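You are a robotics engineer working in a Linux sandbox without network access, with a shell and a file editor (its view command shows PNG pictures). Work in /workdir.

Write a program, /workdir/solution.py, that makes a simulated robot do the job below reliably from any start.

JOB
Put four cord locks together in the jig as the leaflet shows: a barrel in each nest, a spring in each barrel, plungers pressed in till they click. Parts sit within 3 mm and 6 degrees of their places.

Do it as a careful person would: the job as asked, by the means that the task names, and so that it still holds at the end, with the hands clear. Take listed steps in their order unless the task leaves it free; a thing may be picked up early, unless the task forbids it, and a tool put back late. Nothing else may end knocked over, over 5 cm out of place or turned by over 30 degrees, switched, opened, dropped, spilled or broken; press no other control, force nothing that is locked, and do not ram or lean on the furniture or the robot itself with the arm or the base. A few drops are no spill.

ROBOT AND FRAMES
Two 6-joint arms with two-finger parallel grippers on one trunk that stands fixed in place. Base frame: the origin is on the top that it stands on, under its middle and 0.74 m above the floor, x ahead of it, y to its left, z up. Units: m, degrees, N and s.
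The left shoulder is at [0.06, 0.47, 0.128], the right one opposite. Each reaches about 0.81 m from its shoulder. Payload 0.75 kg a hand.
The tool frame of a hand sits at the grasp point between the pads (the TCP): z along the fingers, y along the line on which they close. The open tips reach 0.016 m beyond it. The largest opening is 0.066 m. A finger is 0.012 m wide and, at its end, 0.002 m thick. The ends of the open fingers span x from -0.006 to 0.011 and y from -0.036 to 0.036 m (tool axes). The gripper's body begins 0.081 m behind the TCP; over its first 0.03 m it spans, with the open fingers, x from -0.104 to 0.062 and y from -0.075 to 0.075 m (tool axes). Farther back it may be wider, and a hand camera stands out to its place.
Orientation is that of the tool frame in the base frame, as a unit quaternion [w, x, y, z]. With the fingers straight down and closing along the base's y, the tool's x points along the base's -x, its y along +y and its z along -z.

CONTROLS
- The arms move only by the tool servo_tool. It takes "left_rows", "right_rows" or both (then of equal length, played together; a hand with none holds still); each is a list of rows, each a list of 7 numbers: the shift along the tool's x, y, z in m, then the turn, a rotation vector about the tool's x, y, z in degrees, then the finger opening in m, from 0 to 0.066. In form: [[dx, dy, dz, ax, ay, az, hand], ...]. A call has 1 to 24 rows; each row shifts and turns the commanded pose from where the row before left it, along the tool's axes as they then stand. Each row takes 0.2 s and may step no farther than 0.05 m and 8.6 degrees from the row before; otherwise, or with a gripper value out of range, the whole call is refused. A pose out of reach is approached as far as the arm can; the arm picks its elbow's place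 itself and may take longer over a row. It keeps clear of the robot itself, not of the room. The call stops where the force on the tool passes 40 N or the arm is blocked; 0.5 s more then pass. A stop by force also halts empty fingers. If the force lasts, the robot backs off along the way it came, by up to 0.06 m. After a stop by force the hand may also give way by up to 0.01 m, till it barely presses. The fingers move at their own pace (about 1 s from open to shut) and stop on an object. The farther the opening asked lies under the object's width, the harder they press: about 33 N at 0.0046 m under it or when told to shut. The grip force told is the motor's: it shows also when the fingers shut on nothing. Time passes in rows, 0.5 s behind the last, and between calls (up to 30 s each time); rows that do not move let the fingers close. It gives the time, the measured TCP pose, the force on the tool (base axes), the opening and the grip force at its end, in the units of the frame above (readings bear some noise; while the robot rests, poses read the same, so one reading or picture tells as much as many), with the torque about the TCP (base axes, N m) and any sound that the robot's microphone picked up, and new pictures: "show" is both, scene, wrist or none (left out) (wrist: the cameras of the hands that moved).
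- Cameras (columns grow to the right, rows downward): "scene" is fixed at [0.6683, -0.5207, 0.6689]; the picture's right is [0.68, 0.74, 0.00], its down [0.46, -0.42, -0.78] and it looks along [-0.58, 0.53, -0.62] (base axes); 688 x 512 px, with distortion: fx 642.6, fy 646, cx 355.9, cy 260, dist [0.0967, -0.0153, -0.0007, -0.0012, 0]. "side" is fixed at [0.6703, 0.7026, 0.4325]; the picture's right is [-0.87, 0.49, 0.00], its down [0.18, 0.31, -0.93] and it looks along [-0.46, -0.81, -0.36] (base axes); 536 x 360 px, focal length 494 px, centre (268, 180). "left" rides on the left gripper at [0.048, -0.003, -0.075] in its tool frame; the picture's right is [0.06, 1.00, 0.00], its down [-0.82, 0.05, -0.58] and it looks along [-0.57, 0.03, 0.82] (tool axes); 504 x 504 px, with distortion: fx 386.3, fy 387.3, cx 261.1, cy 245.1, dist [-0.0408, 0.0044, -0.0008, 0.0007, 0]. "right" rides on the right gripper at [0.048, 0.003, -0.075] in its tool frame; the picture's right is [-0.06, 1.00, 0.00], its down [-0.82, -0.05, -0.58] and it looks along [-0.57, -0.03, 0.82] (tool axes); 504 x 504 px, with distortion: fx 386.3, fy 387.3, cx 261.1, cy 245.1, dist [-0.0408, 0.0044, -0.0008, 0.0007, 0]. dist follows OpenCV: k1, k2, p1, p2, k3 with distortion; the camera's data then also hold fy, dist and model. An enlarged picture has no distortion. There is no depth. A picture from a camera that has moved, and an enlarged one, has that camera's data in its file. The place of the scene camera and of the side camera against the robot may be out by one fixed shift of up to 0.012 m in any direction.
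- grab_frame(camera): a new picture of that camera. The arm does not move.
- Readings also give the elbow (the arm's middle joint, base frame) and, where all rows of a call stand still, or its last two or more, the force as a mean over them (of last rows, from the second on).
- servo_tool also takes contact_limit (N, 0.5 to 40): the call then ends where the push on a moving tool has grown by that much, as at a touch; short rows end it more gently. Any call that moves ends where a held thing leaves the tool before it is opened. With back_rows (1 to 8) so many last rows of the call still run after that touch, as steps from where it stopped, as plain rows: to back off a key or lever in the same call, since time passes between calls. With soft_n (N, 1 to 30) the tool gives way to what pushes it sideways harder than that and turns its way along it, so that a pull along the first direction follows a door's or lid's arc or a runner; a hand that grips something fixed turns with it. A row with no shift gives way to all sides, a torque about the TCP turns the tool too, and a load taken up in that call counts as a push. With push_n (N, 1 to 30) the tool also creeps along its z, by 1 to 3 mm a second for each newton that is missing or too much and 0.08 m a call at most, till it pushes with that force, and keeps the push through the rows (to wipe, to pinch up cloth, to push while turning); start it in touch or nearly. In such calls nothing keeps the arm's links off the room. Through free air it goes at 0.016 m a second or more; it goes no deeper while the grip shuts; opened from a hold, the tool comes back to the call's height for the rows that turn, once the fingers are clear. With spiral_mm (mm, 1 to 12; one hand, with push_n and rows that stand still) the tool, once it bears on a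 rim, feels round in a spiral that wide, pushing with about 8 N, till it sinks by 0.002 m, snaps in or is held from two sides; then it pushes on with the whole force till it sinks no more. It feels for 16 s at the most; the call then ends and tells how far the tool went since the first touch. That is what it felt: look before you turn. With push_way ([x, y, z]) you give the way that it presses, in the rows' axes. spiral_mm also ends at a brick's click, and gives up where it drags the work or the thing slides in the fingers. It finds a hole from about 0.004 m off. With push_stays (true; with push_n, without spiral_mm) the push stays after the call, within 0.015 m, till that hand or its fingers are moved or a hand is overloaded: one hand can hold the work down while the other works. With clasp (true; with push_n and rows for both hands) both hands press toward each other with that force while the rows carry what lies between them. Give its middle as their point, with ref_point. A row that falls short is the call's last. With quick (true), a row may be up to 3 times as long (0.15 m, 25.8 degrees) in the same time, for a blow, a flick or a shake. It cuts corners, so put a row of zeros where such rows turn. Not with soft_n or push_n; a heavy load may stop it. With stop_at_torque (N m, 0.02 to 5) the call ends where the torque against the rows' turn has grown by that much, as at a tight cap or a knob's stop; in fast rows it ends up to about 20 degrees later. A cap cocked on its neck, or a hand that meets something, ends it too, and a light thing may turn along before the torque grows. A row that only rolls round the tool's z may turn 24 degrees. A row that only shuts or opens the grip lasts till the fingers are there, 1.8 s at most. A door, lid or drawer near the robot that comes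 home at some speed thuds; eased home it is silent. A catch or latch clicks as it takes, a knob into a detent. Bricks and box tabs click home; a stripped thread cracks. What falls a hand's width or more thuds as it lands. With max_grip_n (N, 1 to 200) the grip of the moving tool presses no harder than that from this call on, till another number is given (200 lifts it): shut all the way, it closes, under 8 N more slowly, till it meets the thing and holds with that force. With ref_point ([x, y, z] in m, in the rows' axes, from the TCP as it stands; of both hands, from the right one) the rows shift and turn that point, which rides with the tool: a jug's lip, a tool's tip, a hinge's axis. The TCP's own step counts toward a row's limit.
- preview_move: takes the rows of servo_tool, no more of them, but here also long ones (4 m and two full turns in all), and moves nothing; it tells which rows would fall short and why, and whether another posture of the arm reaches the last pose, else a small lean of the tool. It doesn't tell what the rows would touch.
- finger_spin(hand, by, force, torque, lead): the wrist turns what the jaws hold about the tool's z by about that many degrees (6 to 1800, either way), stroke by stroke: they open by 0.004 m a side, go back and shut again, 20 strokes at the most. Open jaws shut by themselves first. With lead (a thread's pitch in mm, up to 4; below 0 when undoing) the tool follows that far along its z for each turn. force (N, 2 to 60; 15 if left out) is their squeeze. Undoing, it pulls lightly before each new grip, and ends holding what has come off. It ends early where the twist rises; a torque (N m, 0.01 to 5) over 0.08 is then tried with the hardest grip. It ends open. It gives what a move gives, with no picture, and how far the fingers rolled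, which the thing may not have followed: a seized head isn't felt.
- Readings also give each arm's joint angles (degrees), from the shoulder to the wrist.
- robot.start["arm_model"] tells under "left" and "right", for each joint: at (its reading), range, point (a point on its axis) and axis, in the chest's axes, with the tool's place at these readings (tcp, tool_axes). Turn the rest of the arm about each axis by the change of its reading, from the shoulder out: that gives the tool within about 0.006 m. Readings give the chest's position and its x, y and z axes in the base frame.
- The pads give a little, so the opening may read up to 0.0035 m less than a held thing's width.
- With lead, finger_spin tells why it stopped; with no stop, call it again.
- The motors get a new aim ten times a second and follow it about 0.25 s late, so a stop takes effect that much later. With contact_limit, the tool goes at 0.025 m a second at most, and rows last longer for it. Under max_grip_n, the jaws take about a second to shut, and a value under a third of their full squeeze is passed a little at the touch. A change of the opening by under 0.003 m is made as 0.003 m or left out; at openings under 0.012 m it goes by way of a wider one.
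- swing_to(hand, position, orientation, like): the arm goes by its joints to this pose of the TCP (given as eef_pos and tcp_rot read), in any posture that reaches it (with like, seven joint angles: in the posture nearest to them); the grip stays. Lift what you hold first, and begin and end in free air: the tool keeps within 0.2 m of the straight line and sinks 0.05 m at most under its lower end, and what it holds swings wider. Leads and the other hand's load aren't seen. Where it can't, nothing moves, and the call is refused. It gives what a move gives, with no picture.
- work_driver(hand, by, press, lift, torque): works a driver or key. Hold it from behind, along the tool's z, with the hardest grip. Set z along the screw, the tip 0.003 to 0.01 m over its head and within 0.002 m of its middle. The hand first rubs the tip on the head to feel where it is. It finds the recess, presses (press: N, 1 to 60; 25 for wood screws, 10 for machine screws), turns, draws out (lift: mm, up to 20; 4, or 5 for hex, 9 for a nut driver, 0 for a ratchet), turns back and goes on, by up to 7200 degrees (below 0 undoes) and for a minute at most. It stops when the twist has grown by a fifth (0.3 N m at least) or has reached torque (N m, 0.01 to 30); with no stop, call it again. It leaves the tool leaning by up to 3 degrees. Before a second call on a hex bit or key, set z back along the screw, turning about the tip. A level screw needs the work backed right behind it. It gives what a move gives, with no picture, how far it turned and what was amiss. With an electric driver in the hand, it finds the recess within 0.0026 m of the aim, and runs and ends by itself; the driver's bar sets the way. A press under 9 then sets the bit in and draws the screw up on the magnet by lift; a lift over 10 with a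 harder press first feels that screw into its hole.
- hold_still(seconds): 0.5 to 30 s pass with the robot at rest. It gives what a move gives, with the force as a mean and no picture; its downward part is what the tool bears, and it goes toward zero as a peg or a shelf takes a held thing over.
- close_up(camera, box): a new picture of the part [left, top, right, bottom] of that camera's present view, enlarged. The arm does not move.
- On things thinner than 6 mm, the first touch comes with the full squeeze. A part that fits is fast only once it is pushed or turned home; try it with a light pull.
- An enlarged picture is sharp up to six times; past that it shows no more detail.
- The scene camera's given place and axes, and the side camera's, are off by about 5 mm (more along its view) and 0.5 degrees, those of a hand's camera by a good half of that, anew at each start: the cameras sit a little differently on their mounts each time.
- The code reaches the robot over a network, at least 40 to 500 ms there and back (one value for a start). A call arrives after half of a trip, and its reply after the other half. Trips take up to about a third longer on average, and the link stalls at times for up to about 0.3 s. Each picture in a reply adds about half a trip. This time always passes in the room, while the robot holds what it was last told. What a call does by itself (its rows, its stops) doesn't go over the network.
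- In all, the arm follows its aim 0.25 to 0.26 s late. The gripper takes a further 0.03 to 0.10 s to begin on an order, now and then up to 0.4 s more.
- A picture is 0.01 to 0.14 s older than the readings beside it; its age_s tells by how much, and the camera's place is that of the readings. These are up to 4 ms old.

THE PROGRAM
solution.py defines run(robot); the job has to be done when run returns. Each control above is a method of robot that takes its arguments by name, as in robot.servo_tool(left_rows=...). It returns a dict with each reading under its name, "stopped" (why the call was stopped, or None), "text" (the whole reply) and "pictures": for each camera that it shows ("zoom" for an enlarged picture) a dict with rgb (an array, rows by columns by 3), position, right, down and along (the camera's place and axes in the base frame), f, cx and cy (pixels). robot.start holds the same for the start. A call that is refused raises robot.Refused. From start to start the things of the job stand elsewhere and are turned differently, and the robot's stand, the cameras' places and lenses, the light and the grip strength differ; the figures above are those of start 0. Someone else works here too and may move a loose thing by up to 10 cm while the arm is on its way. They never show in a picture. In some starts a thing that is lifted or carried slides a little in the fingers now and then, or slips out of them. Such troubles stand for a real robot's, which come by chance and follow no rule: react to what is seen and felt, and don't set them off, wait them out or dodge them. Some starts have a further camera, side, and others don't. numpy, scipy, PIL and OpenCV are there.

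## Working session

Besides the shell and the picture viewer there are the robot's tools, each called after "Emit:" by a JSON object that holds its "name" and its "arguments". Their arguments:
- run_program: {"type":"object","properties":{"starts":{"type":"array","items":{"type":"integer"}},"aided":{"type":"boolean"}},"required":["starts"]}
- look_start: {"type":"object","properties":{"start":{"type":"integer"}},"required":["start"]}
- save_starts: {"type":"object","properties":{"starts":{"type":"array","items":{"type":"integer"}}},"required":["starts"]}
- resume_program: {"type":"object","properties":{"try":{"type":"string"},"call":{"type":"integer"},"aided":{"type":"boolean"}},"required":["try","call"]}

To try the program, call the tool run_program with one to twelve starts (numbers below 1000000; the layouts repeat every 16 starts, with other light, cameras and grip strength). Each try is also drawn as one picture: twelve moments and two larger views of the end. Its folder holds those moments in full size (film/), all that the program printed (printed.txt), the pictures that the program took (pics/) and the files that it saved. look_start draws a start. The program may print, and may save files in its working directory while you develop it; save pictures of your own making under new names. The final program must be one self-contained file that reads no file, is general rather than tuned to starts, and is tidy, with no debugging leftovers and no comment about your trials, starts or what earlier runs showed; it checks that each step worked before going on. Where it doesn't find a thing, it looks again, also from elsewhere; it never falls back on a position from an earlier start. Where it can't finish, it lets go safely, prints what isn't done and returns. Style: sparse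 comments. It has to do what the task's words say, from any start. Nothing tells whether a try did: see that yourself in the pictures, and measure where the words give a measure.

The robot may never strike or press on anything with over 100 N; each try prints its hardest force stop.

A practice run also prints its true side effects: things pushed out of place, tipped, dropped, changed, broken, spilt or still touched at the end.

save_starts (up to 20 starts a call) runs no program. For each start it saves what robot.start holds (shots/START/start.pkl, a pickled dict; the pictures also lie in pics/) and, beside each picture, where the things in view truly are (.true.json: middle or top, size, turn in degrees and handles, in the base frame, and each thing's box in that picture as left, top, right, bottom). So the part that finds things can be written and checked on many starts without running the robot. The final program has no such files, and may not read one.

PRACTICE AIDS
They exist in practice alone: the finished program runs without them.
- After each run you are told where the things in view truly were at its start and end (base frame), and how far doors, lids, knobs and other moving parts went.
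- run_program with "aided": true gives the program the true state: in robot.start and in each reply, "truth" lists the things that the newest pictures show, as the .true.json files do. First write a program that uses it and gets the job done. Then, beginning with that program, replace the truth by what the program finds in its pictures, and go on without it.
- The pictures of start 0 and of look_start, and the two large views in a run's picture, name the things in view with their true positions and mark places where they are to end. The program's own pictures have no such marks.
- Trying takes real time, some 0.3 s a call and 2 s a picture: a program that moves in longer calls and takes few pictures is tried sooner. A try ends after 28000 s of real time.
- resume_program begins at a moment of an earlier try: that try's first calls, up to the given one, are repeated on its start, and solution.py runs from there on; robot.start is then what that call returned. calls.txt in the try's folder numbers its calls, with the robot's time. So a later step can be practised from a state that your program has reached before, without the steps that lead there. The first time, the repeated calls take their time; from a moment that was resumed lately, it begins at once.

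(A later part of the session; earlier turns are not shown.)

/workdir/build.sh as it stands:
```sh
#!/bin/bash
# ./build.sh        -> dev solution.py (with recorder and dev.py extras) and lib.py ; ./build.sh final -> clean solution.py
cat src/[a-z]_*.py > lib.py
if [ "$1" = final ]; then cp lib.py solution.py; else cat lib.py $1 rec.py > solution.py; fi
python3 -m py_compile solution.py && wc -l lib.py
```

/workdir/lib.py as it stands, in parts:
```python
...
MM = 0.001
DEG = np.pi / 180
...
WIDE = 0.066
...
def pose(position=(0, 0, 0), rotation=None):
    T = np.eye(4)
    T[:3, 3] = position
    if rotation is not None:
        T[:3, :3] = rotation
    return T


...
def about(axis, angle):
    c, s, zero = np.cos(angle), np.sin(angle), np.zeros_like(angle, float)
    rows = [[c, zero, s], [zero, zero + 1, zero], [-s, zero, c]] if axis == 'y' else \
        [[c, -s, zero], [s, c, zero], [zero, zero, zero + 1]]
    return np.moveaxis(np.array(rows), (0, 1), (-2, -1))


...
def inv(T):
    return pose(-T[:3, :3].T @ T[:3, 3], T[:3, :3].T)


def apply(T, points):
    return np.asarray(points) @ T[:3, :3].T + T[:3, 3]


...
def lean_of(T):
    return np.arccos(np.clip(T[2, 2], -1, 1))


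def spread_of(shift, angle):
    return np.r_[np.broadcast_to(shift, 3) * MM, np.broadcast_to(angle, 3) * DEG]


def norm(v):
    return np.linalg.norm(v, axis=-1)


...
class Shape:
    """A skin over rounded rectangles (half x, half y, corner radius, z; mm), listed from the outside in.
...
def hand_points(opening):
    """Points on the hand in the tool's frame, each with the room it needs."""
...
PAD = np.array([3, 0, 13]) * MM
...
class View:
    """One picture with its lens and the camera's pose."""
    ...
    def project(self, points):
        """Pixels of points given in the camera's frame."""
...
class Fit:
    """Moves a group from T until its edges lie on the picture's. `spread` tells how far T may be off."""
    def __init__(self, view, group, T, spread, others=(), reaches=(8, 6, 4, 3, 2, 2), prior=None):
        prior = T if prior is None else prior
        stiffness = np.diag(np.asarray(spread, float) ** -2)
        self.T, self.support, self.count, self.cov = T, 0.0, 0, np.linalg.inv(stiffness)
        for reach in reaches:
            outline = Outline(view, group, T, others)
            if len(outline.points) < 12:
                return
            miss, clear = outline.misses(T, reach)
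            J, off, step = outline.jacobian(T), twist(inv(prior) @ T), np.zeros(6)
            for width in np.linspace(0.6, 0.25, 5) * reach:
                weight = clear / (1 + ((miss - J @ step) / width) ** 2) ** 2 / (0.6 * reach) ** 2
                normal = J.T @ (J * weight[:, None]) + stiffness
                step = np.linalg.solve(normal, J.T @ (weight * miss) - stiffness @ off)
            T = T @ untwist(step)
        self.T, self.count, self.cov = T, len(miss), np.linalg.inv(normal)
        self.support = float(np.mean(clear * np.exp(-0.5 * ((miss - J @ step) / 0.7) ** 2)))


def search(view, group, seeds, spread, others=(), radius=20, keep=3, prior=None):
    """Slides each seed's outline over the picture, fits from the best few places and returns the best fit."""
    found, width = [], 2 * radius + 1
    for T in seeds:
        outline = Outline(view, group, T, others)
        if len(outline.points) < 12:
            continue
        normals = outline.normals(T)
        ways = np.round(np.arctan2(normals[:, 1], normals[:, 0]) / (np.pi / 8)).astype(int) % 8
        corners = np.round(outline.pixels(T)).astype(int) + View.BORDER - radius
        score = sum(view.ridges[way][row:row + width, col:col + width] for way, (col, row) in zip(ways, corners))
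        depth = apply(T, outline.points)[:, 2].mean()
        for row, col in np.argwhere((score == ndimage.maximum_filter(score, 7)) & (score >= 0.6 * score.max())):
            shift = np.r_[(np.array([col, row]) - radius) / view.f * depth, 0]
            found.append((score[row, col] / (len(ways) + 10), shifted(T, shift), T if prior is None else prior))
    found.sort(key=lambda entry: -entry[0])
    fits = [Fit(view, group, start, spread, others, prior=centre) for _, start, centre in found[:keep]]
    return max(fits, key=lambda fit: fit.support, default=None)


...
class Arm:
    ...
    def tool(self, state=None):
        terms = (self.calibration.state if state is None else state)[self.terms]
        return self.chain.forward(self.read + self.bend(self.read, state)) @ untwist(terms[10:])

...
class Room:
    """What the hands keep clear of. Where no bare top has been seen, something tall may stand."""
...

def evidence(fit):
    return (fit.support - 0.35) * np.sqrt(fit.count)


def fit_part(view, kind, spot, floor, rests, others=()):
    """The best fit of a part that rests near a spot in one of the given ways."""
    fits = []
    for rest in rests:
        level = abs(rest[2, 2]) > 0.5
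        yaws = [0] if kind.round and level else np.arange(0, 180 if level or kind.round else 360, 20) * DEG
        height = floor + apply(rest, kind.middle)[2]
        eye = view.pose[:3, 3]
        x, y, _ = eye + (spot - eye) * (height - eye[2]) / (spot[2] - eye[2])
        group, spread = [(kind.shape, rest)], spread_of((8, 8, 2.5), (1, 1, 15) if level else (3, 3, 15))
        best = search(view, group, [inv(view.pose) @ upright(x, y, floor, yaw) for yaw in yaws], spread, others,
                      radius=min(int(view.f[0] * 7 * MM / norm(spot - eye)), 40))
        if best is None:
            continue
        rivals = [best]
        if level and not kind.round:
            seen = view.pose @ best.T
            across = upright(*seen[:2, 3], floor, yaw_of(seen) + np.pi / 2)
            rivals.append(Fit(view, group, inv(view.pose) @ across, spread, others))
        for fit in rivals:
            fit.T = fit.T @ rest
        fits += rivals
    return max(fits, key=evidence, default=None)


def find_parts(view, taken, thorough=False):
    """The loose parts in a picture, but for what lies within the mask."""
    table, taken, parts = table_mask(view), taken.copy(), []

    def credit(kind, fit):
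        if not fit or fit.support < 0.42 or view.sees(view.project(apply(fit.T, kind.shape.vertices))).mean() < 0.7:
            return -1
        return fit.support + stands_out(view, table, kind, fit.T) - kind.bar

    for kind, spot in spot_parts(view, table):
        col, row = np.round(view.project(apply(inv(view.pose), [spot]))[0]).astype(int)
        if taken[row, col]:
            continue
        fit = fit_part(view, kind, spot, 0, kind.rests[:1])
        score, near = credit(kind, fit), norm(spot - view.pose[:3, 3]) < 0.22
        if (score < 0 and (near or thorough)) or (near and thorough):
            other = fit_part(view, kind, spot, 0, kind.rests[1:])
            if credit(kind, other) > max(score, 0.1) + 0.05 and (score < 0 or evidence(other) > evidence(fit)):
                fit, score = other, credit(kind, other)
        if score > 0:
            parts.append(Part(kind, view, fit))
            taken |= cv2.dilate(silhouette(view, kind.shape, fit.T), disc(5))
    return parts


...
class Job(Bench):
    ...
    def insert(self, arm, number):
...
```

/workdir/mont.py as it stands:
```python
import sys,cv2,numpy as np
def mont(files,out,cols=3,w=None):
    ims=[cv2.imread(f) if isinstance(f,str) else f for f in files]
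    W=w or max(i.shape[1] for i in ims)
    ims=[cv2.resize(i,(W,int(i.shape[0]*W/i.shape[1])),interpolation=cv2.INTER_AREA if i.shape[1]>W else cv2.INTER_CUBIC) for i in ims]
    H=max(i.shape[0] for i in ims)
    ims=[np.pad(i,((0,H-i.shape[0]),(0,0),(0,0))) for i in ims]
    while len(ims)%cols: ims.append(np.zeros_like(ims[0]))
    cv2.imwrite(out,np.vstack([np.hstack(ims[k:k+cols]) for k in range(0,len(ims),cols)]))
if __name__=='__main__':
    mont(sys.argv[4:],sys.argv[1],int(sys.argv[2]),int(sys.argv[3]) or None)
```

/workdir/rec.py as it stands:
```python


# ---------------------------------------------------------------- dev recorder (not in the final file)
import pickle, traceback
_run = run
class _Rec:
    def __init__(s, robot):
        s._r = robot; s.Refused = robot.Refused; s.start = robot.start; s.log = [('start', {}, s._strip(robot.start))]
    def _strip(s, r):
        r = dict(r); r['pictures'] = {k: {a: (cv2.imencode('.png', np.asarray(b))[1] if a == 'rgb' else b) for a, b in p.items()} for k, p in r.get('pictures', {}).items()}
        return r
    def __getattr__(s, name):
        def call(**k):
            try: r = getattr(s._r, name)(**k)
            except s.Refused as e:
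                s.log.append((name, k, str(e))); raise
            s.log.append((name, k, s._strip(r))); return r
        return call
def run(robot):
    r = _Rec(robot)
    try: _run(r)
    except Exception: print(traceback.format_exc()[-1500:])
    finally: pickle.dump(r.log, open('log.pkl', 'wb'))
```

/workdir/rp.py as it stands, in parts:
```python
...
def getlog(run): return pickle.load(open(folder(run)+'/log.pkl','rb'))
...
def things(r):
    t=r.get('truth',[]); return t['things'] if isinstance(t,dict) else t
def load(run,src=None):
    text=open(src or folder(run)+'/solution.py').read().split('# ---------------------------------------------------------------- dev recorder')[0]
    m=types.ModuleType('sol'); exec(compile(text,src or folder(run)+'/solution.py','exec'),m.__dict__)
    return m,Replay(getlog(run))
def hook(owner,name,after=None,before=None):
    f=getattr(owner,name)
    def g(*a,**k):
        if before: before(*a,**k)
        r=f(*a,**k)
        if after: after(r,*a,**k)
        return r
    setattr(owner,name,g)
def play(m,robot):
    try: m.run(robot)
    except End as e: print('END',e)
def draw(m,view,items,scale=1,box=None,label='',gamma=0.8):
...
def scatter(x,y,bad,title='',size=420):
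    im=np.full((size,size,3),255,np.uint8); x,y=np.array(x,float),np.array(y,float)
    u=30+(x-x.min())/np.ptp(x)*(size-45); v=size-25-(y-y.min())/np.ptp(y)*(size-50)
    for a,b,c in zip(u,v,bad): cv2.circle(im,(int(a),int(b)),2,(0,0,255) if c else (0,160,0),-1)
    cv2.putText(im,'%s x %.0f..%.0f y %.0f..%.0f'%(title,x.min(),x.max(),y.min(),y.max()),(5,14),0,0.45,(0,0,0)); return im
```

View /workdir/tmp/o.png

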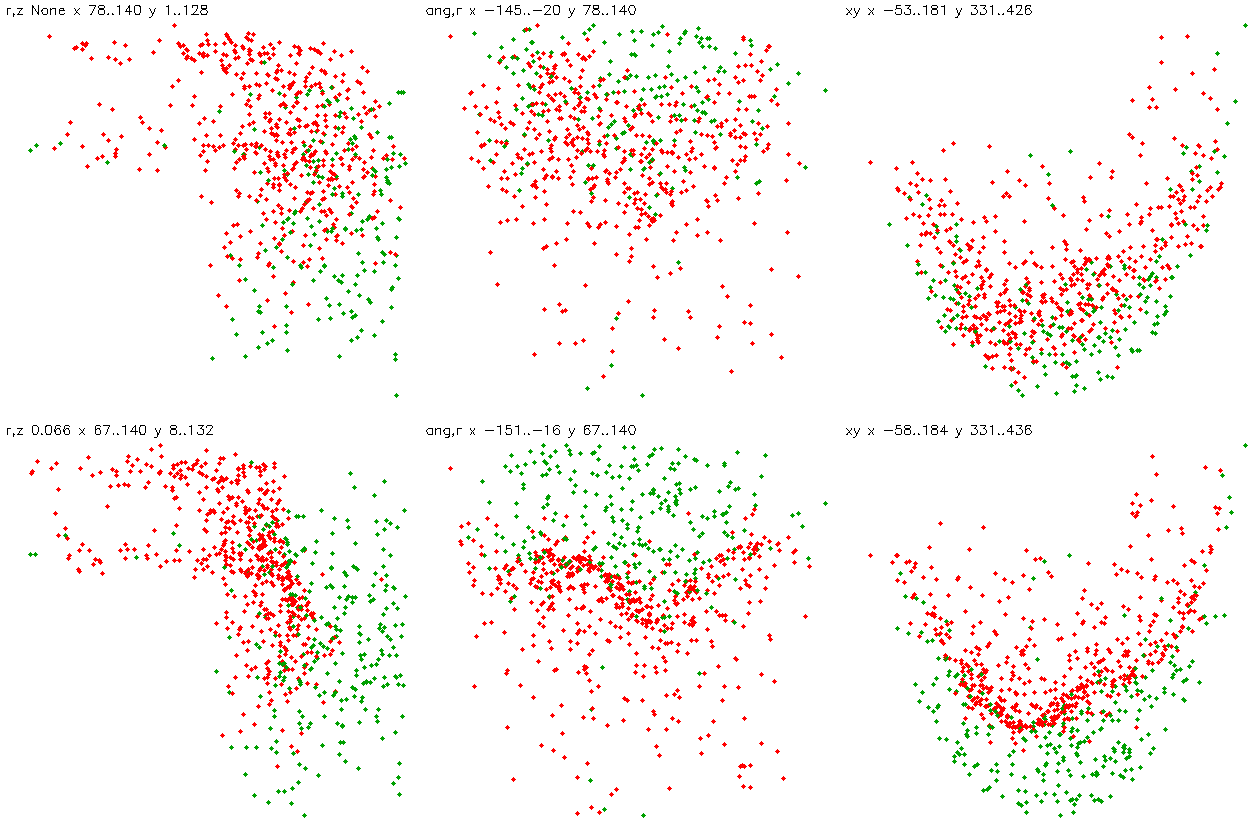

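```bash
cd /workdir && cat > tmp/pr4.py <<'E'
from rp import *
import lib as m
from scipy.optimize import least_squares
rows=pickle.load(open('tmp/probe_rows.pkl','rb'))
L=[r for r in rows if r[0]=='left']
hit=np.array([r[3] for r in L])>0
P=m.hand_points(0.066)
A=np.array([m.apply(r[1],P[:,:3]) for r in L])-(0.06,0.47,0)
def gap(x,A=A,P=P):
    S=x.reshape(-1,4)/1000
    return (m.norm(A[:,:,None]-S[:,:3])-S[:,3]-P[None,:,3,None]).min((1,2))*1000
def res(x):
    g=gap(x); return np.where(hit,g,np.minimum(g,0))
for x0 in ([-12,-50,40,68, 50,-30,40,65],[-12,-50,40,68, 50,-30,40,65, -60,-20,40,60],[-12,-50,40,68, 50,-30,40,65, -60,-20,40,60,0,0,110,60]):
    r=least_squares(res,np.array(x0,float),loss='cauchy',f_scale=2); g=gap(r.x)
    print(r.x.reshape(-1,4).round(0).tolist(),r.cost); print(' hits',np.percentile(g[hit],[1,5,25,50,75,95,99]),' pass',np.percentile(g[~hit],[0,1,5,10]))
rep=getlog('011_start1')[146][2]; w,x,y,z=rep['left_tcp_rot']; T=m.pose(rep['left_eef_pos'],m.Rotation.from_quat([x,y,z,w]).as_matrix())
for op in (0.036,0.066):
    P2=m.hand_points(op); print(op,gap(r.x,m.apply(T,P2[:,:3])[None]-(0.06,0.47,0),P2))
R=[r for r in rows if r[0]=='right']; hit=np.array([r[3] for r in R])>0
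A=np.array([m.apply(r[1],P[:,:3]) for r in R])
foot,axis,rad=m.Room.MAST
gm=m.norm(np.cross(A-foot,axis))-rad-P[:,3]
gb=np.minimum(np.maximum(m.norm(A[...,:2])-0.048,A[...,2]-0.045),np.maximum(m.norm(A[...,:2])-0.04,A[...,2]-0.1))-P[:,3]
g=np.minimum(gm,gb); k=g.argmin(1); g=g.min(1)*1000
print('mast hits',np.percentile(g[hit],[1,5,25,50,75,95,99]),'pass',np.percentile(g[~hit],[0,1,5,10,25]))
a=A[np.arange(len(A)),k]*1000
cv2.imwrite('tmp/o.png',np.hstack([scatter(g,a[:,2],hit,'gap,z'),scatter(g,P[k,2]*1000+np.random.randn(len(k))*2,hit,'gap,toolz'),scatter(g,np.arctan2(a[:,1],a[:,0])/m.DEG,hit,'gap,ang')]))
E
./py tmp/pr4.py
```

```text
[[-18.0, -42.0, 63.0, 73.0], [45.0, -40.0, 60.0, 60.0]] 1311.5385853297346
 hits [-27.15 -17.94  -2.    -0.13   1.56   3.72  12.21]  pass [-31.   -11.97  -1.1    1.35]
[[-18.0, -45.0, 64.0, 70.0], [45.0, -40.0, 60.0, 60.0], [-82.0, -30.0, 79.0, 40.0]] 1250.2975789849934
 hits [-27.1  -17.98  -2.13  -0.12   1.37   3.43   5.27]  pass [-30.56 -11.71  -1.13   1.14]
[[-18.0, -44.0, 64.0, 70.0], [45.0, -40.0, 60.0, 60.0], [-104.0, -22.0, 62.0, 48.0], [11.0, 6.0, 141.0, 45.0]] 1252.5290176896856
 hits [-27.11 -17.97  -2.21  -0.15   1.42   3.42   5.03]  pass [-30.67 -11.77  -1.1    1.2 ]
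0.036 [-4.61]
0.066 [-0.62]
mast hits [-25.46 -22.96 -15.96 -11.57  -7.81  -2.52   3.19] pass [-28.21 -17.04 -15.11 -10.84  -6.46]
```

View /workdir/tmp/o.png

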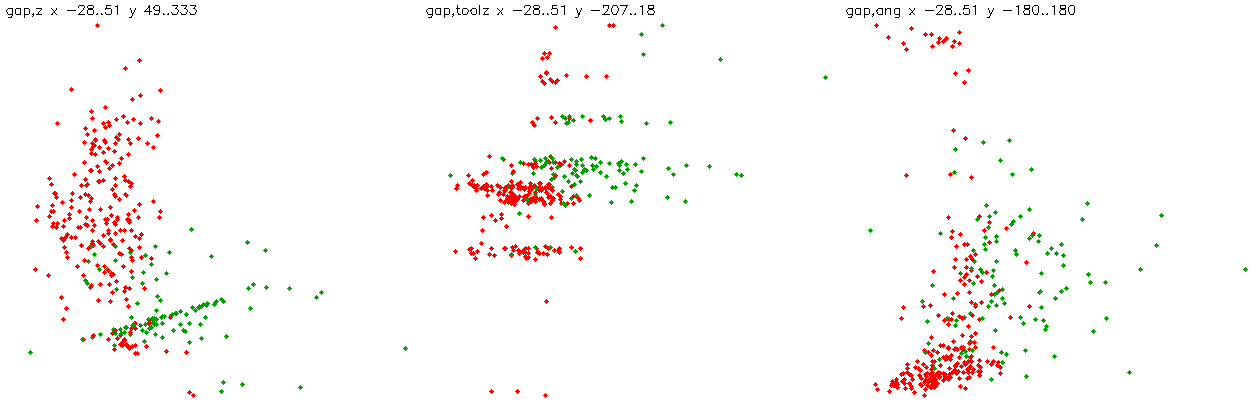

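```bash
cd /workdir
cat > tmp/moves.py <<'E'
from rp import *
import sys
for run in sys.argv[1:]:
    log=getlog(run); first=None
    known=[]
    for n,(nm,k,r) in enumerate(log):
        if isinstance(r,str): continue
        if 'left_eef_pos' in r: last=r
        for t in things(r):
            if 'cord lock' not in t['name'] and 'spring' not in t['name']: continue
            c=np.array(t['centre'])*1000
            held=any(np.linalg.norm(np.array(last[h+'_eef_pos'])*1000-c)<40 and last[h+'_opening']<0.0235 for h in ('left','right'))
            if held or (abs(c[0]-125)<5 and -80<c[1]<130 and c[2]>20): continue
            if not any(nm2==t['name'] and np.linalg.norm(c2-c)<2.5 for nm2,c2 in known):
                known.append((t['name'],c))
                if n>60: print(run,n,t['name'],c,t.get('yaw'),t.get('tilt'))
E
./py tmp/moves.py 009_start0 009_start3 010_start0 011_start0 011_start1 011_start2 011_start5 011_start11 011_start14; grep -v lower runs/011_start0/notes.txt | tail -32 | cut -c1-170
```

```text
009_start0 183 steel spring [-33. -73.   6.] -13.0 90
009_start0 337 cord lock plunger [ 52. -30.   8.] 119.0 83
009_start3 388 steel spring [127.  38.  20.] 146.0 0
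009_start3 415 steel spring [126.  94.  20.] 177.0 0
011_start0 305 steel spring [126. -75.  20.] -149.0 1
011_start0 423 steel spring [126. -18.  20.] -87.0 1
011_start0 482 cord lock plunger [ 77. -62.   8.] 41.0 83
011_start0 511 steel spring [126.  38.  20.] -66.0 0
011_start0 546 steel spring [126.  94.  20.] 159.0 0
011_start2 333 steel spring [124. -44.  20.] 14.0 0
011_start2 377 steel spring [124.  12.  20.] 112.0 0
011_start11 353 steel spring [125. -73.  20.] -105.0 0
011_start11 390 steel spring [126. -17.  20.] -104.0 0
011_start11 432 steel spring [126.  38.  20.] -95.0 0
011_start11 464 steel spring [126.  94.  20.] -150.0 0
011_start14 233 steel spring [  27. -150.    8.] 109.0 0
011_start14 357 steel spring [126. -75.  20.] -81.0 0
011_start14 390 steel spring [127. -19.  20.] 76.0 0
011_start14 443 steel spring [126.  37.  20.] -154.0 0
011_start14 478 steel spring [127.  93.  20.] -132.0 0
   load 0.8185 [-0.65 -0.13  1.69  0.05  0.1  -0.11] 0.8575 [-0.84 -0.13  2.04  0.08 -0.04 -0.22]
insert plunger 1 30.5062 21.7513
TROUBLE the plunger did not go in
   load 0.902 [-0.69 -0.29 -0.18 -0.04 -0.25  0.14] 0.8753 [-1.59  0.14 -3.79  0.07 -1.82 -0.03]
insert plunger 1 37.8204 21.8648
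TROUBLE the plunger did not go in
   load 0.7359 [-0.3   0.05  0.76 -0.02 -0.16  0.07] 0.8277 [-0.66  0.16  1.61  0.01 -0.42  0.09]
insert plunger 1 29.8072 22.7601
TROUBLE the plunger did not go in
   load 0.8325 [ 0.31 -0.19 -0.85  0.02 -0.04  0.02] 0.8829 [-0.44  0.21 -4.68 -0.01 -1.08 -0.02]
insert plunger 1 35.0682 23.6631
TROUBLE the plunger did not go in
   load 0.8663 [ 0.2  -0.13 -0.5   0.02 -0.04 -0.  ] 0.8623 [-0.17  0.04  6.38 -0.05  1.02  0.12]
insert plunger 1 33.9694 24.3123
TROUBLE the plunger did not go in
   load 0.8708 [-0.31  0.46  0.38  0.07 -0.05 -0.06] 0.8678 [ 2.31  0.05 -1.07  0.05 -2.57 -0.06]
insert plunger 1 26.5813 23.7392
TROUBLE stopped in row 2 (left hand): the force on the tool passed its limit at 43 N (the readings are from after the stop); the commanded pose is now the measured one
   load 0.3626 [-0.31  0.04  0.62  0.01  0.01  0.02] 0.8238 [ 2.83  0.09  1.49 -0.05 -1.54  0.23]
   load 0.6411 [ 1.1  -0.11 -0.01 -0.02 -0.04 -0.01] 0.8233 [-1.3   0.01  4.23 -0.1   3.29  0.27]
insert plunger 1 21.4183 22.0652
pressed False
fill plunger 2 [0.43 5.48]
grip plunger 0.0196 0.021 0.2421 [1.3  0.48 0.31 0.08 0.49 0.29]
   load 0.778 [ 0.08  0.   -0.32  0.42  0.25 -0.52] 0.7879 [ 0.03  0.07 -0.25  0.59  0.35 -0.78]
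insert plunger 2 21.0083 1.0367
pressed snap
fill plunger 3 [5.54]
grip plunger 0.0196 0.021 24.0921 [ 1.12  0.35 -0.38 -0.25  0.23 -0.12]
   load 0.6943 [-0.76 -0.04  1.01 -0.12 -0.11  0.07] 0.6934 [-0.81 -0.06  1.15 -0.19 -0.07  0.07]
insert plunger 3 21.6664 24.4184
pressed snap
```

```bash
cd /workdir && cat > tmp/grab.py <<'E'
from rp import *
import sys,os
from multiprocessing import Pool
def one(run):
    m,robot=load(run); m.note=lambda *a:None; out=[]
    def before(s,arm,view):
        held=[t for t in things(robot.last) if arm.load.name in t['name']]
        held=min(held,key=lambda t:np.linalg.norm(np.array(t['centre'])-arm.tool()[:3,3])) if held else None
        out.append(dict(run=run,n=robot.n,kind=arm.load.name,pic=robot.log[robot.n][2]['pictures'][arm.name],blind=np.packbits(view.blind),hold=arm.hold.copy(),mount=arm.mount,tool=arm.tool(),truth=held,opening=arm.opening))
    hook(m.Job,'see_load',before=before)
    play(m,robot); pickle.dump(out,open(f'tmp/loads_{run}.pkl','wb'))
Pool(2).map(one,sys.argv[1:])
E
export OMP_NUM_THREADS=1 OPENBLAS_NUM_THREADS=1; time ./py tmp/grab.py 011_start0 011_start11 011_start14 011_start2
```

```text
Traceback (most recent call last):
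  File "/workdir/tmp/grab.py", line 12, in <module>
    Pool(2).map(one,sys.argv[1:])
    ~~~~~~~~~~~^^^^^^^^^^^^^^^^^^
multiprocessing.pool.MaybeEncodingError: Error sending result: '<multiprocessing.pool.ExceptionWithTraceback object at 0x7fce96a18830>'. Reason: 'PicklingError("Can't pickle <class 'sol.Trouble'>: import of module 'sol' failed")'

real	2m16.292s
user	3m48.866s
sys	0m2.108s
```

```bash
cd /workdir && ls tmp/loads_*; sed -i 's/    except End as e: print(.END.,e)/    except (End,m.Trouble) as e: print("END",e)/' rp.py; cat > tmp/ld.py <<'E'
from rp import *
import lib as m
D=sum([pickle.load(open(f,'rb')) for f in sorted(glob.glob('tmp/loads_*.pkl'))],[])
KIND={k.name:k for k in (m.BARREL,m.SPRING,m.PLUNGER)}
def view_of(d):
    p=dict(d['pic']); p['rgb']=cv2.imdecode(p['rgb'],1); v=m.View(p); v.blind=np.unpackbits(d['blind']).reshape(504,504); return v
if __name__=='__main__':
    ims=[]
    for d in D:
        if d['kind']!='plunger': continue
        v=view_of(d); k=KIND[d['kind']]; T=m.inv(d['mount'])@d['hold']
        lab='%s %d tilt true %s model %.0f'%(d['run'][9:],d['n'],d['truth'] and d['truth'].get('tilt'),m.lean_of(d['tool']@d['hold'])/m.DEG)
        ims.append(cv2.resize(draw(m,v,[([(k.shape,np.eye(4))],T)],2,(170,110,350,290),lab),(300,300)))
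    ims=ims[:20]; ims+=[ims[0]*0]*(-len(ims)%5)
    cv2.imwrite('tmp/o.png',np.vstack([np.hstack(ims[i:i+5]) for i in range(0,len(ims),5)]))
E
./py tmp/ld.py
```

```text
tmp/loads_011_start0.pkl
tmp/loads_011_start11.pkl
tmp/loads_011_start14.pkl
```

View /workdir/tmp/o.png

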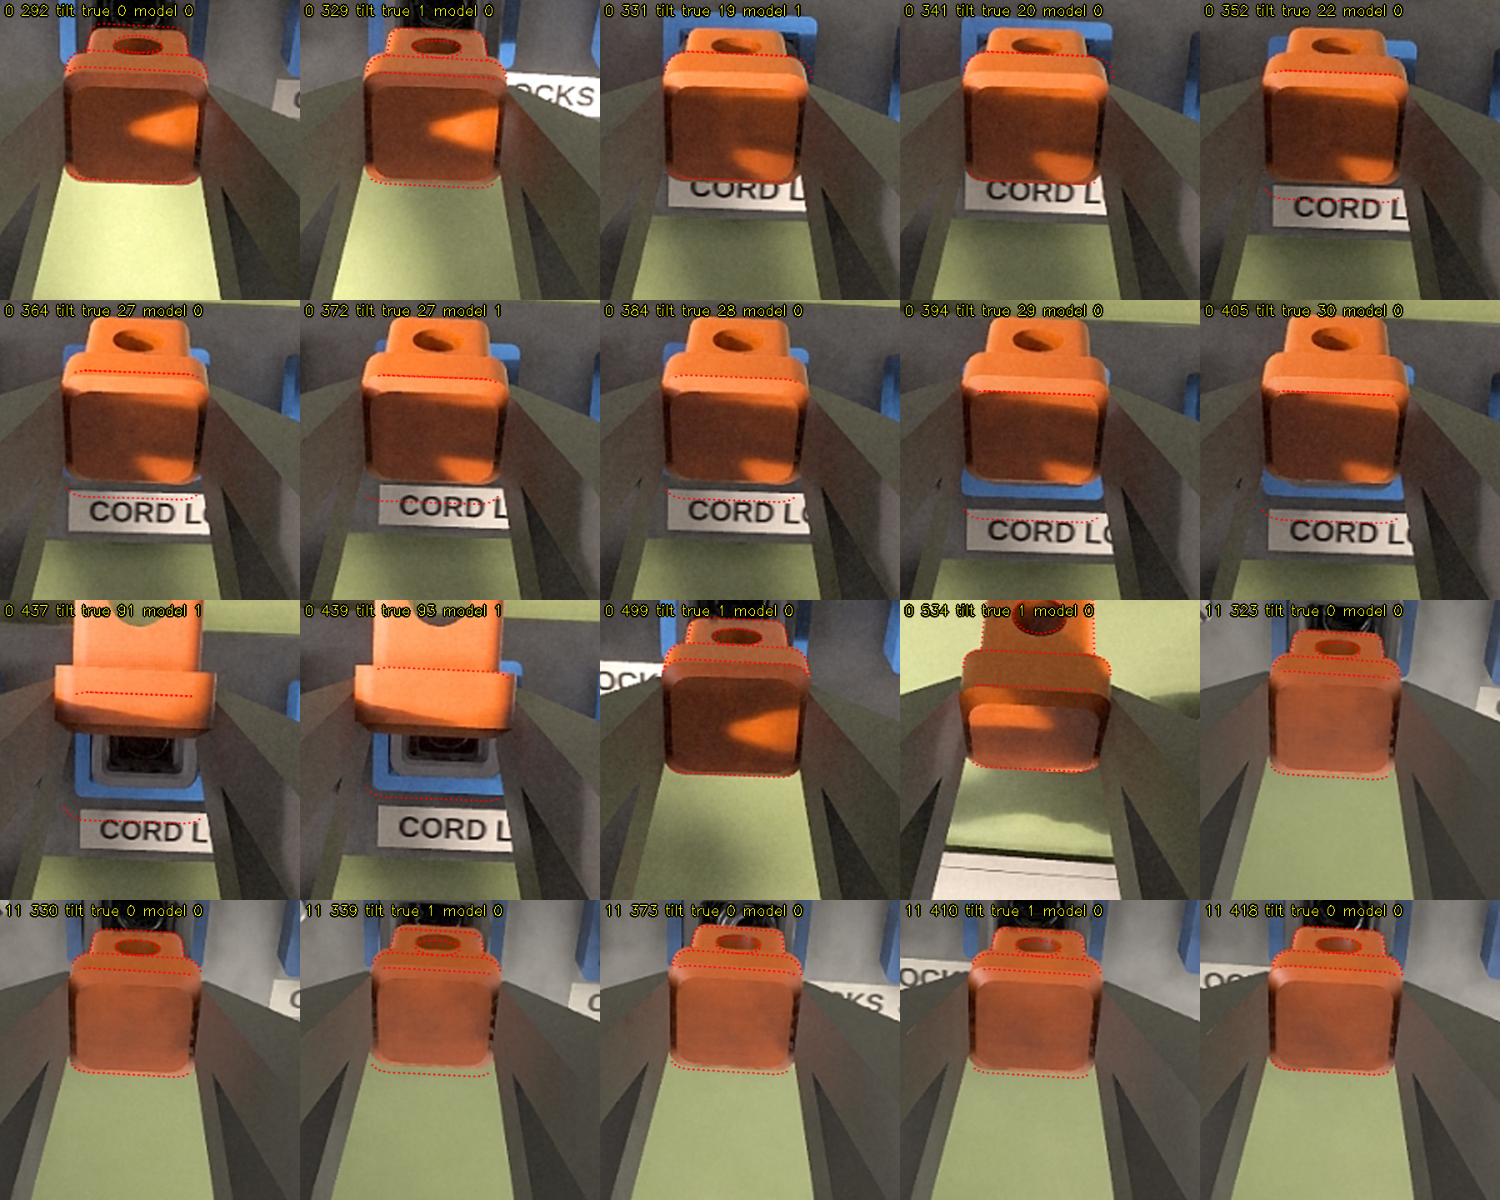

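```bash
cd /workdir && python3 - <<'E'
import re
p='src/c_view.py'; s=open(p).read()
s=s.replace("""        self.support = float(np.mean(clear * np.exp(-0.5 * ((miss - J @ step) / 0.7) ** 2)))
""","""        self.support = float(np.mean(clear * np.exp(-0.5 * ((miss - J @ step) / 0.7) ** 2)))

    def evidence(self):
        return (self.support - 0.35) * np.sqrt(self.count)
""").replace("return max(fits, key=lambda fit: fit.support, default=None)","return max(fits, key=Fit.evidence, default=None)")
open(p,'w').write(s)
p='src/g_parts.py'; s=open(p).read()
s=s.replace("""def evidence(fit):
    return (fit.support - 0.35) * np.sqrt(fit.count)


""","").replace("key=evidence","key=Fit.evidence").replace("evidence(other) > evidence(fit)","other.evidence() > fit.evidence()")
open(p,'w').write(s)
E
./build.sh; cat > tmp/ld2.py <<'E'
import sys; sys.path.insert(0,'tmp')
from ld import *
from lib import *
from multiprocessing import Pool
if len(sys.argv)>1:
    KIND['plunger'].shape=Shape([(7.8, 6.1, 1.4, 0), (8.4, 6.7, 2, 0.6), (8.4, 6.7, 2, 20), (10.5, 9, 3, 20),(10.5, 9, 3, 26.5), (9, 7.5, 1.5, 28)], creases=eval(sys.argv[1]), hole=(6.7, 9.75, 4))
    D=[d for d in D if d['kind']=='plunger']
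def see(view,kind,mount,hold):
    pad = inv(mount) @ pose(PAD)
    group = [(kind.shape, pose(-PAD) @ hold)]
    fit = Fit(view, group, pad, spread_of((1.5, 0.7, 1.5), (0.7, 0.8, 0.7)))
    slid = [search(view, group, [pad @ pose((0, 0, slide), about('y', tilt)) for slide in (-2*MM,2*MM,6*MM)], spread_of((4, 0.7, 4), (1, 12, 1)), radius=30, keep=2,prior=pad) for tilt in np.arange(-24,25,8) * DEG]
    best=max(filter(None,slid),key=Fit.evidence)
    r=best.evidence()/max(fit.evidence(),0.01)
    return fit,best,r,[mount@f.T@group[0][1] for f in (fit,best)]
def one(d):
    v=view_of(d); k=KIND[d['kind']]; rng=np.random.default_rng(d['n'])
    f,b,r,(h0,h1)=see(v,k,d['mount'],d['hold'])
    def err(h): e=inv(h0)@h; return np.r_[e[:2,3][np.abs(e[:2,3]).argmax()]/MM,e[2,3]/MM,lean_of(e)/DEG].round(1)
    line='%s %d %s sup %.2f r %.2f %s |'%(d['run'][9:],d['n'],d['kind'][0],f.support,r,err(h1))
    for sl,pi in ((3,0),(1,6),(4,-12)):
        P=pose(PAD)@pose((rng.normal()*1.5*MM,0,-sl*MM),about('y',pi*DEG*rng.choice([-1,1])))@pose(-PAD)
        f2,b2,r2,(g0,g1)=see(v,k,d['mount'],P@h0)
        line+=' r %.2f %s'%(r2,err(g1 if r2>1.2 else g0))
    return line
good=[d for d in D if not (d['run']=='011_start0' and 330<d['n']<450)]
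for l in Pool(2).map(one,good): print(l)
E
export OMP_NUM_THREADS=1 OPENBLAS_NUM_THREADS=1; time ./py tmp/ld2.py
```

```text
1264 lib.py
0 57 b sup 0.85 r 1.00 [0. 0. 0.] | r 1.01 [0.1 0.1 0. ] r 5.89 [0. 0. 0.] r 7.30 [0. 0. 0.]
0 85 b sup 0.84 r 0.99 [0.  0.  0.1] | r 0.99 [0.  0.1 0.1] r 2.08 [0.  0.  0.1] r 635.42 [0.  0.  0.1]
0 114 b sup 0.82 r 0.99 [0. 0. 0.] | r 6.67 [0. 0. 0.] r 4.64 [0.  0.  0.1] r 13.28 [0. 0. 0.]
0 144 b sup 0.73 r 1.00 [0. 0. 0.] | r 4.82 [0.1 0.  0.1] r 3.36 [ 0.1 -0.   0.1] r 21.06 [0.  0.  0.1]
0 171 s sup 0.79 r 0.95 [-1.   2.8  0.8] | r 1.14 [-1.2  2.9  0.3] r 1.17 [-2.5  1.3  6.3] r 2.15 [-1.1  3.   0.9]
0 200 s sup 0.67 r 1.75 [-0.9 -2.6  0.7] | r 1.93 [-0.8 -2.3  0.6] r 1.97 [-0.9 -2.6  0.8] r 2.58 [-0.8 -2.2  0.5]
0 208 s sup 0.93 r 1.00 [-0.  -0.1  0.1] | r 6.28 [0.  0.1 0. ] r 3.52 [-0.  -0.1  0.1] r 3.52 [0.1 0.2 0.2]
0 236 s sup 0.89 r 1.05 [-0.1  0.4  0.4] | r 1.17 [-0.5  1.3  0.4] r 2.08 [-0.2  0.6  0.5] r 2.48 [-0.3  0.7  0.5]
0 264 s sup 0.66 r 1.56 [ 1.  -2.8  0.8] | r 1.28 [0.1 0.3 3.7] r 1.25 [ 0.9 -2.4  0.5] r 235.48 [-1.2  4.4  8.8]
0 292 p sup 0.80 r 1.01 [-0.  -0.   0.1] | r 479.60 [ 0.  -0.   0.1] r 7.16 [ 0.  -0.   0.1] r 481.27 [0.  0.  0.1]
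0 329 p sup 0.65 r 1.03 [-6.7  2.  19.6] | r 1.24 [-6.8  1.9 19.6] r 2.79 [-6.8  1.7 19.6] r 3.37 [-6.7  1.9 19.4]
0 499 p sup 0.78 r 1.02 [-0.  -0.1  0.2] | r 10.77 [-0.  -0.1  0.3] r 4.59 [-0.  -0.1  0.3] r 4.49 [-0.  -0.   0.3]
0 534 p sup 0.69 r 1.01 [ 0.1 -0.1  0.1] | r 389.63 [ 0.  -0.   0.1] r 397.19 [ 0.1 -0.1  0.1] r 390.70 [ 0.1 -0.1  0.2]
11 58 b sup 0.85 r 1.01 [-0.  -0.1  0.1] | r 7.27 [-0.  -0.1  0.1] r 671.63 [-0.  -0.1  0.1] r 4.10 [-0.  -0.1  0.1]
11 87 b sup 0.82 r 1.00 [0.  0.  0.1] | r 1.01 [0.  0.1 0.1] r 3.02 [0.  0.  0.1] r 10.20 [0.  0.  0.1]
11 116 b sup 0.79 r 1.00 [ 0.  -0.1  0.1] | r 4.05 [ 0.  -0.1  0.1] r 1.35 [ 0.  -0.1  0.1] r 512.83 [-2.3 -0.9  4. ]
11 147 b sup 0.82 r 1.00 [-0. -0.  0.] | r 4.67 [-0. -0.  0.] r 1.54 [-0. -0.  0.] r 5.58 [1.1 0.5 1.9]
11 155 b sup 0.81 r 1.00 [ 0.  -0.   0.1] | r 2.97 [0.1 0.  0.2] r 2.81 [ 0.1 -0.   0.2] r 1.48 [-2.6 -0.8  4.5]
11 165 b sup 0.82 r 1.00 [ 0. -0.  0.] | r 1.99 [0. 0. 0.] r 1.44 [ 0. -0.  0.] r 2.68 [0. 0. 0.]
11 190 s sup 0.90 r 1.04 [0.  0.2 0.4] | r 22.50 [-0.1  0.4  0.5] r 2.04 [-0.   0.2  0.5] r 5.42 [-0.1  0.5  0.5]
11 220 s sup 0.54 r 2.40 [-1.4 -2.6  0.8] | r 9.53 [-2.3  4.7 21.7] r 1.39 [-3.4  2.  19.6] r 5.53 [-3.   3.  20.3]
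11 249 s sup 0.84 r 1.09 [-0.1  0.3  0.5] | r 4.60 [-0.1  0.5  0.6] r 2.87 [-0.1  0.3  0.6] r 2.71 [-0.2  0.5  0.6]
11 278 s sup 0.66 r 1.56 [ 3.6  2.3 14.4] | r 2.35 [ 3.6  2.7 14.2] r 1.49 [ 3.6  2.3 14.4] r 183.74 [ 3.6  2.2 14.2]
11 280 s sup 0.63 r 1.84 [-3.5 -2.6 10.8] | r 2.67 [-3.4 -2.2 10.9] r 1.59 [-3.5 -2.6 10.7] r 298.41 [-3.4 -2.1 10.9]
11 282 s sup 0.85 r 1.05 [-0.  -0.8  0.4] | r 1.23 [0.1 1.6 0.6] r 2.90 [-0.  -0.8  0.4] r 7.10 [0.1 1.5 0.5]
11 292 s sup 0.88 r 1.04 [0. 0. 0.] | r 2.90 [0.  0.1 0. ] r 1.45 [0.  0.1 0. ] r 4.83 [0.  0.2 0.1]
11 323 p sup 0.71 r 0.83 [-0.8 -2.3  0.3] | r 1.04 [0.2 0.9 0.4] r 19.80 [-0.8 -2.2  0.3] r 1.55 [0.  0.4 0.4]
11 330 p sup 0.68 r 0.94 [-0.8 -2.4  0.2] | r 1.14 [0.2 0.8 0.3] r 1.43 [-0.8 -2.4  0.1] r 370.93 [0.  0.1 0.1]
11 339 p sup 0.66 r 1.21 [-0.2 -1.1  1. ] | r 398.21 [-0.2 -1.1  0.9] r 2.63 [-0.2 -1.1  1. ] r 4.17 [-0.2 -1.   0.9]
11 373 p sup 0.79 r 1.00 [-0.  -0.1  0.1] | r 1.10 [0.2 0.8 0.5] r 34.80 [ 0.  -0.1  0.1] r 65.83 [ 0.  -0.   0.1]
11 410 p sup 0.70 r 1.00 [-0.  -0.1  0.1] | r 359.61 [-0.  -0.1  0.1] r 2.34 [-0.  -0.1  0.1] r 136.06 [-0.  -0.1  0.1]
11 418 p sup 0.70 r 1.02 [0.  0.  0.1] | r 369.59 [0.  0.1 0.3] r 370.15 [0.  0.  0.3] r 2.33 [0.1 0.3 0.4]
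11 451 p sup 0.85 r 1.02 [ 0.  -0.   0.1] | r 1.02 [0.1 0.4 0.1] r 2.21 [ 0.  -0.   0.1] r 3.05 [0.  0.  0.1]
14 58 b sup 0.84 r 1.00 [0. 0. 0.] | r 4.81 [0.  0.  0.1] r 12.73 [0.  0.  0.1] r 4.90 [0.  0.  0.1]
14 89 b sup 0.84 r 1.01 [-0.  -0.   0.1] | r 9.25 [-0.  -0.   0.1] r 2.43 [-0.  -0.   0.1] r 627.93 [-0.1 -0.   0.1]
14 124 b sup 0.85 r 1.00 [ 0. -0.  0.] | r 1.01 [-0.   0.1  0. ] r 2.04 [ 0. -0.  0.] r 7.90 [ 0. -0.  0.]
14 156 b sup 0.88 r 1.00 [ 0. -0.  0.] | r 5.42 [0. 0. 0.] r 6.31 [ 0. -0.  0.] r 5.96 [0. 0. 0.]
14 180 s sup 0.82 r 1.20 [-0.4 -1.1  0.7] | r 2.06 [-0.5 -1.1  0.5] r 6.19 [-0.5 -1.2  0.7] r 3.83 [-0.4 -1.   0.6]
14 208 s sup 0.86 r 1.05 [ 1.1 -1.7  9.7] | r 3.75 [-0.   0.3  0.5] r 4.38 [0.  0.1 0.4] r 2.76 [-0.1  0.4  0.7]
14 217 s sup 0.86 r 1.03 [-0.   0.1  0.4] | r 5.52 [-0.1  0.4  0.5] r 2.98 [-0.   0.2  0.4] r 4.22 [-0.1  0.5  0.4]
14 249 s sup 0.75 r 1.15 [-3.4 -0.3 14.6] | r 2.87 [-0.8  3.2 15.3] r 1.47 [ 9.4 -0.2  8.5] r 4.52 [0.  0.4 1.4]
14 258 s sup 0.75 r 1.17 [-1.9  0.8 12. ] | r 1.68 [-0.6  3.4 15.2] r 1.98 [-3.1 -0.1 14.3] r 5.35 [-0.2  0.2  2.3]
14 297 s sup 0.61 r 1.67 [-0.8 -0.2 14. ] | r 2.34 [-0.9 -2.1  0.8] r 1.89 [-2.9  2.9 19.7] r 1.97 [-0.8 -2.1  0.9]
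14 311 s sup 0.75 r 1.02 [-0.3 -0.3  0.5] | r 1.33 [0.1 0.2 0.3] r 1.29 [-0.1 -0.   0.2] r 2.20 [1.4 4.6 9.1]
14 339 p sup 0.74 r 1.04 [-0.  -0.1  0.2] | r 419.94 [-0.  -0.1  0.3] r 2.34 [-0.  -0.1  0.3] r 4.66 [-0.  -0.1  0.3]
14 348 p sup 0.76 r 1.01 [-0.  -0.   0.1] | r 1.02 [0.1 0.3 0.1] r 10.95 [ 0.  -0.   0.1] r 422.85 [ 0.  -0.   0.1]
14 379 p sup 0.74 r 1.05 [ 0.  -0.   0.2] | r 1.04 [0.2 0.4 0.1] r 423.31 [ 0.  -0.   0.1] r 6.30 [0.  0.  0.1]
14 415 p sup 0.68 r 1.42 [1.8 2.  5.9] | r 1.60 [1.8 2.1 5.9] r 55.92 [1.8 2.1 5.8] r 1.44 [-2.1  0.1  5.3]
14 417 p sup 0.82 r 1.08 [ 7.8 -0.5 18.4] | r 1.06 [0.1 0.3 0.1] r 2.77 [-4.6  3.6  9.6] r 2.51 [-4.6  3.6  9.6]
14 428 p sup 0.50 r 3.06 [-4.1 -0.6 10.8] | r 1.80 [-4.1 -0.5 10.8] r 361.36 [-4.1 -0.6 10.8] r 2.10 [-4.1 -0.5 10.7]
14 430 p sup 0.50 r 2.78 [-2.2  2.   4.1] | r 16.86 [-2.3  2.   4. ] r 2.23 [-2.2  2.   4.1] r 2.04 [-2.2  2.   4. ]
14 465 p sup 0.96 r 1.00 [0.1 0.1 0.2] | r 330.18 [0.4 0.2 0.8] r 5.13 [-0.4  0.1  0.8] r 2.40 [-4.1  0.2  9.3]
real	0m31.276s
user	0m57.082s
sys	0m1.302s
```

```bash
cd /workdir && cat > tmp/ld3.py <<'E'
import sys; sys.path.insert(0,'tmp')
from ld import *
ims=[]
for key in sys.argv[1:]:
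    r,n=key.split(':'); d=[d for d in D if d['run']=='011_start'+r and d['n']==int(n)][0]
    v=view_of(d); k=KIND[d['kind']]; T=m.inv(d['mount'])@d['hold']
    c=v.project(m.apply(T,[k.middle]))[0]; h=45 if k is m.SPRING else 70
    lab='%s tilt true %s model %.0f'%(key,d['truth'] and d['truth'].get('tilt'),m.lean_of(d['tool']@d['hold'])/m.DEG)
    ims.append(cv2.resize(draw(m,v,[([(k.shape,np.eye(4))],T)],4,(c[0]-h,c[1]-h,c[0]+h,c[1]+h),lab),(360,360)))
ims+=[ims[0]*0]*(-len(ims)%4)
cv2.imwrite('tmp/o.png',np.vstack([np.hstack(ims[i:i+4]) for i in range(0,len(ims),4)]))
E
./py tmp/ld3.py 0:171 0:200 0:264 11:190 11:220 11:278 14:249 14:297 0:329 11:323 14:415 14:465
```

```text
(no output)
```

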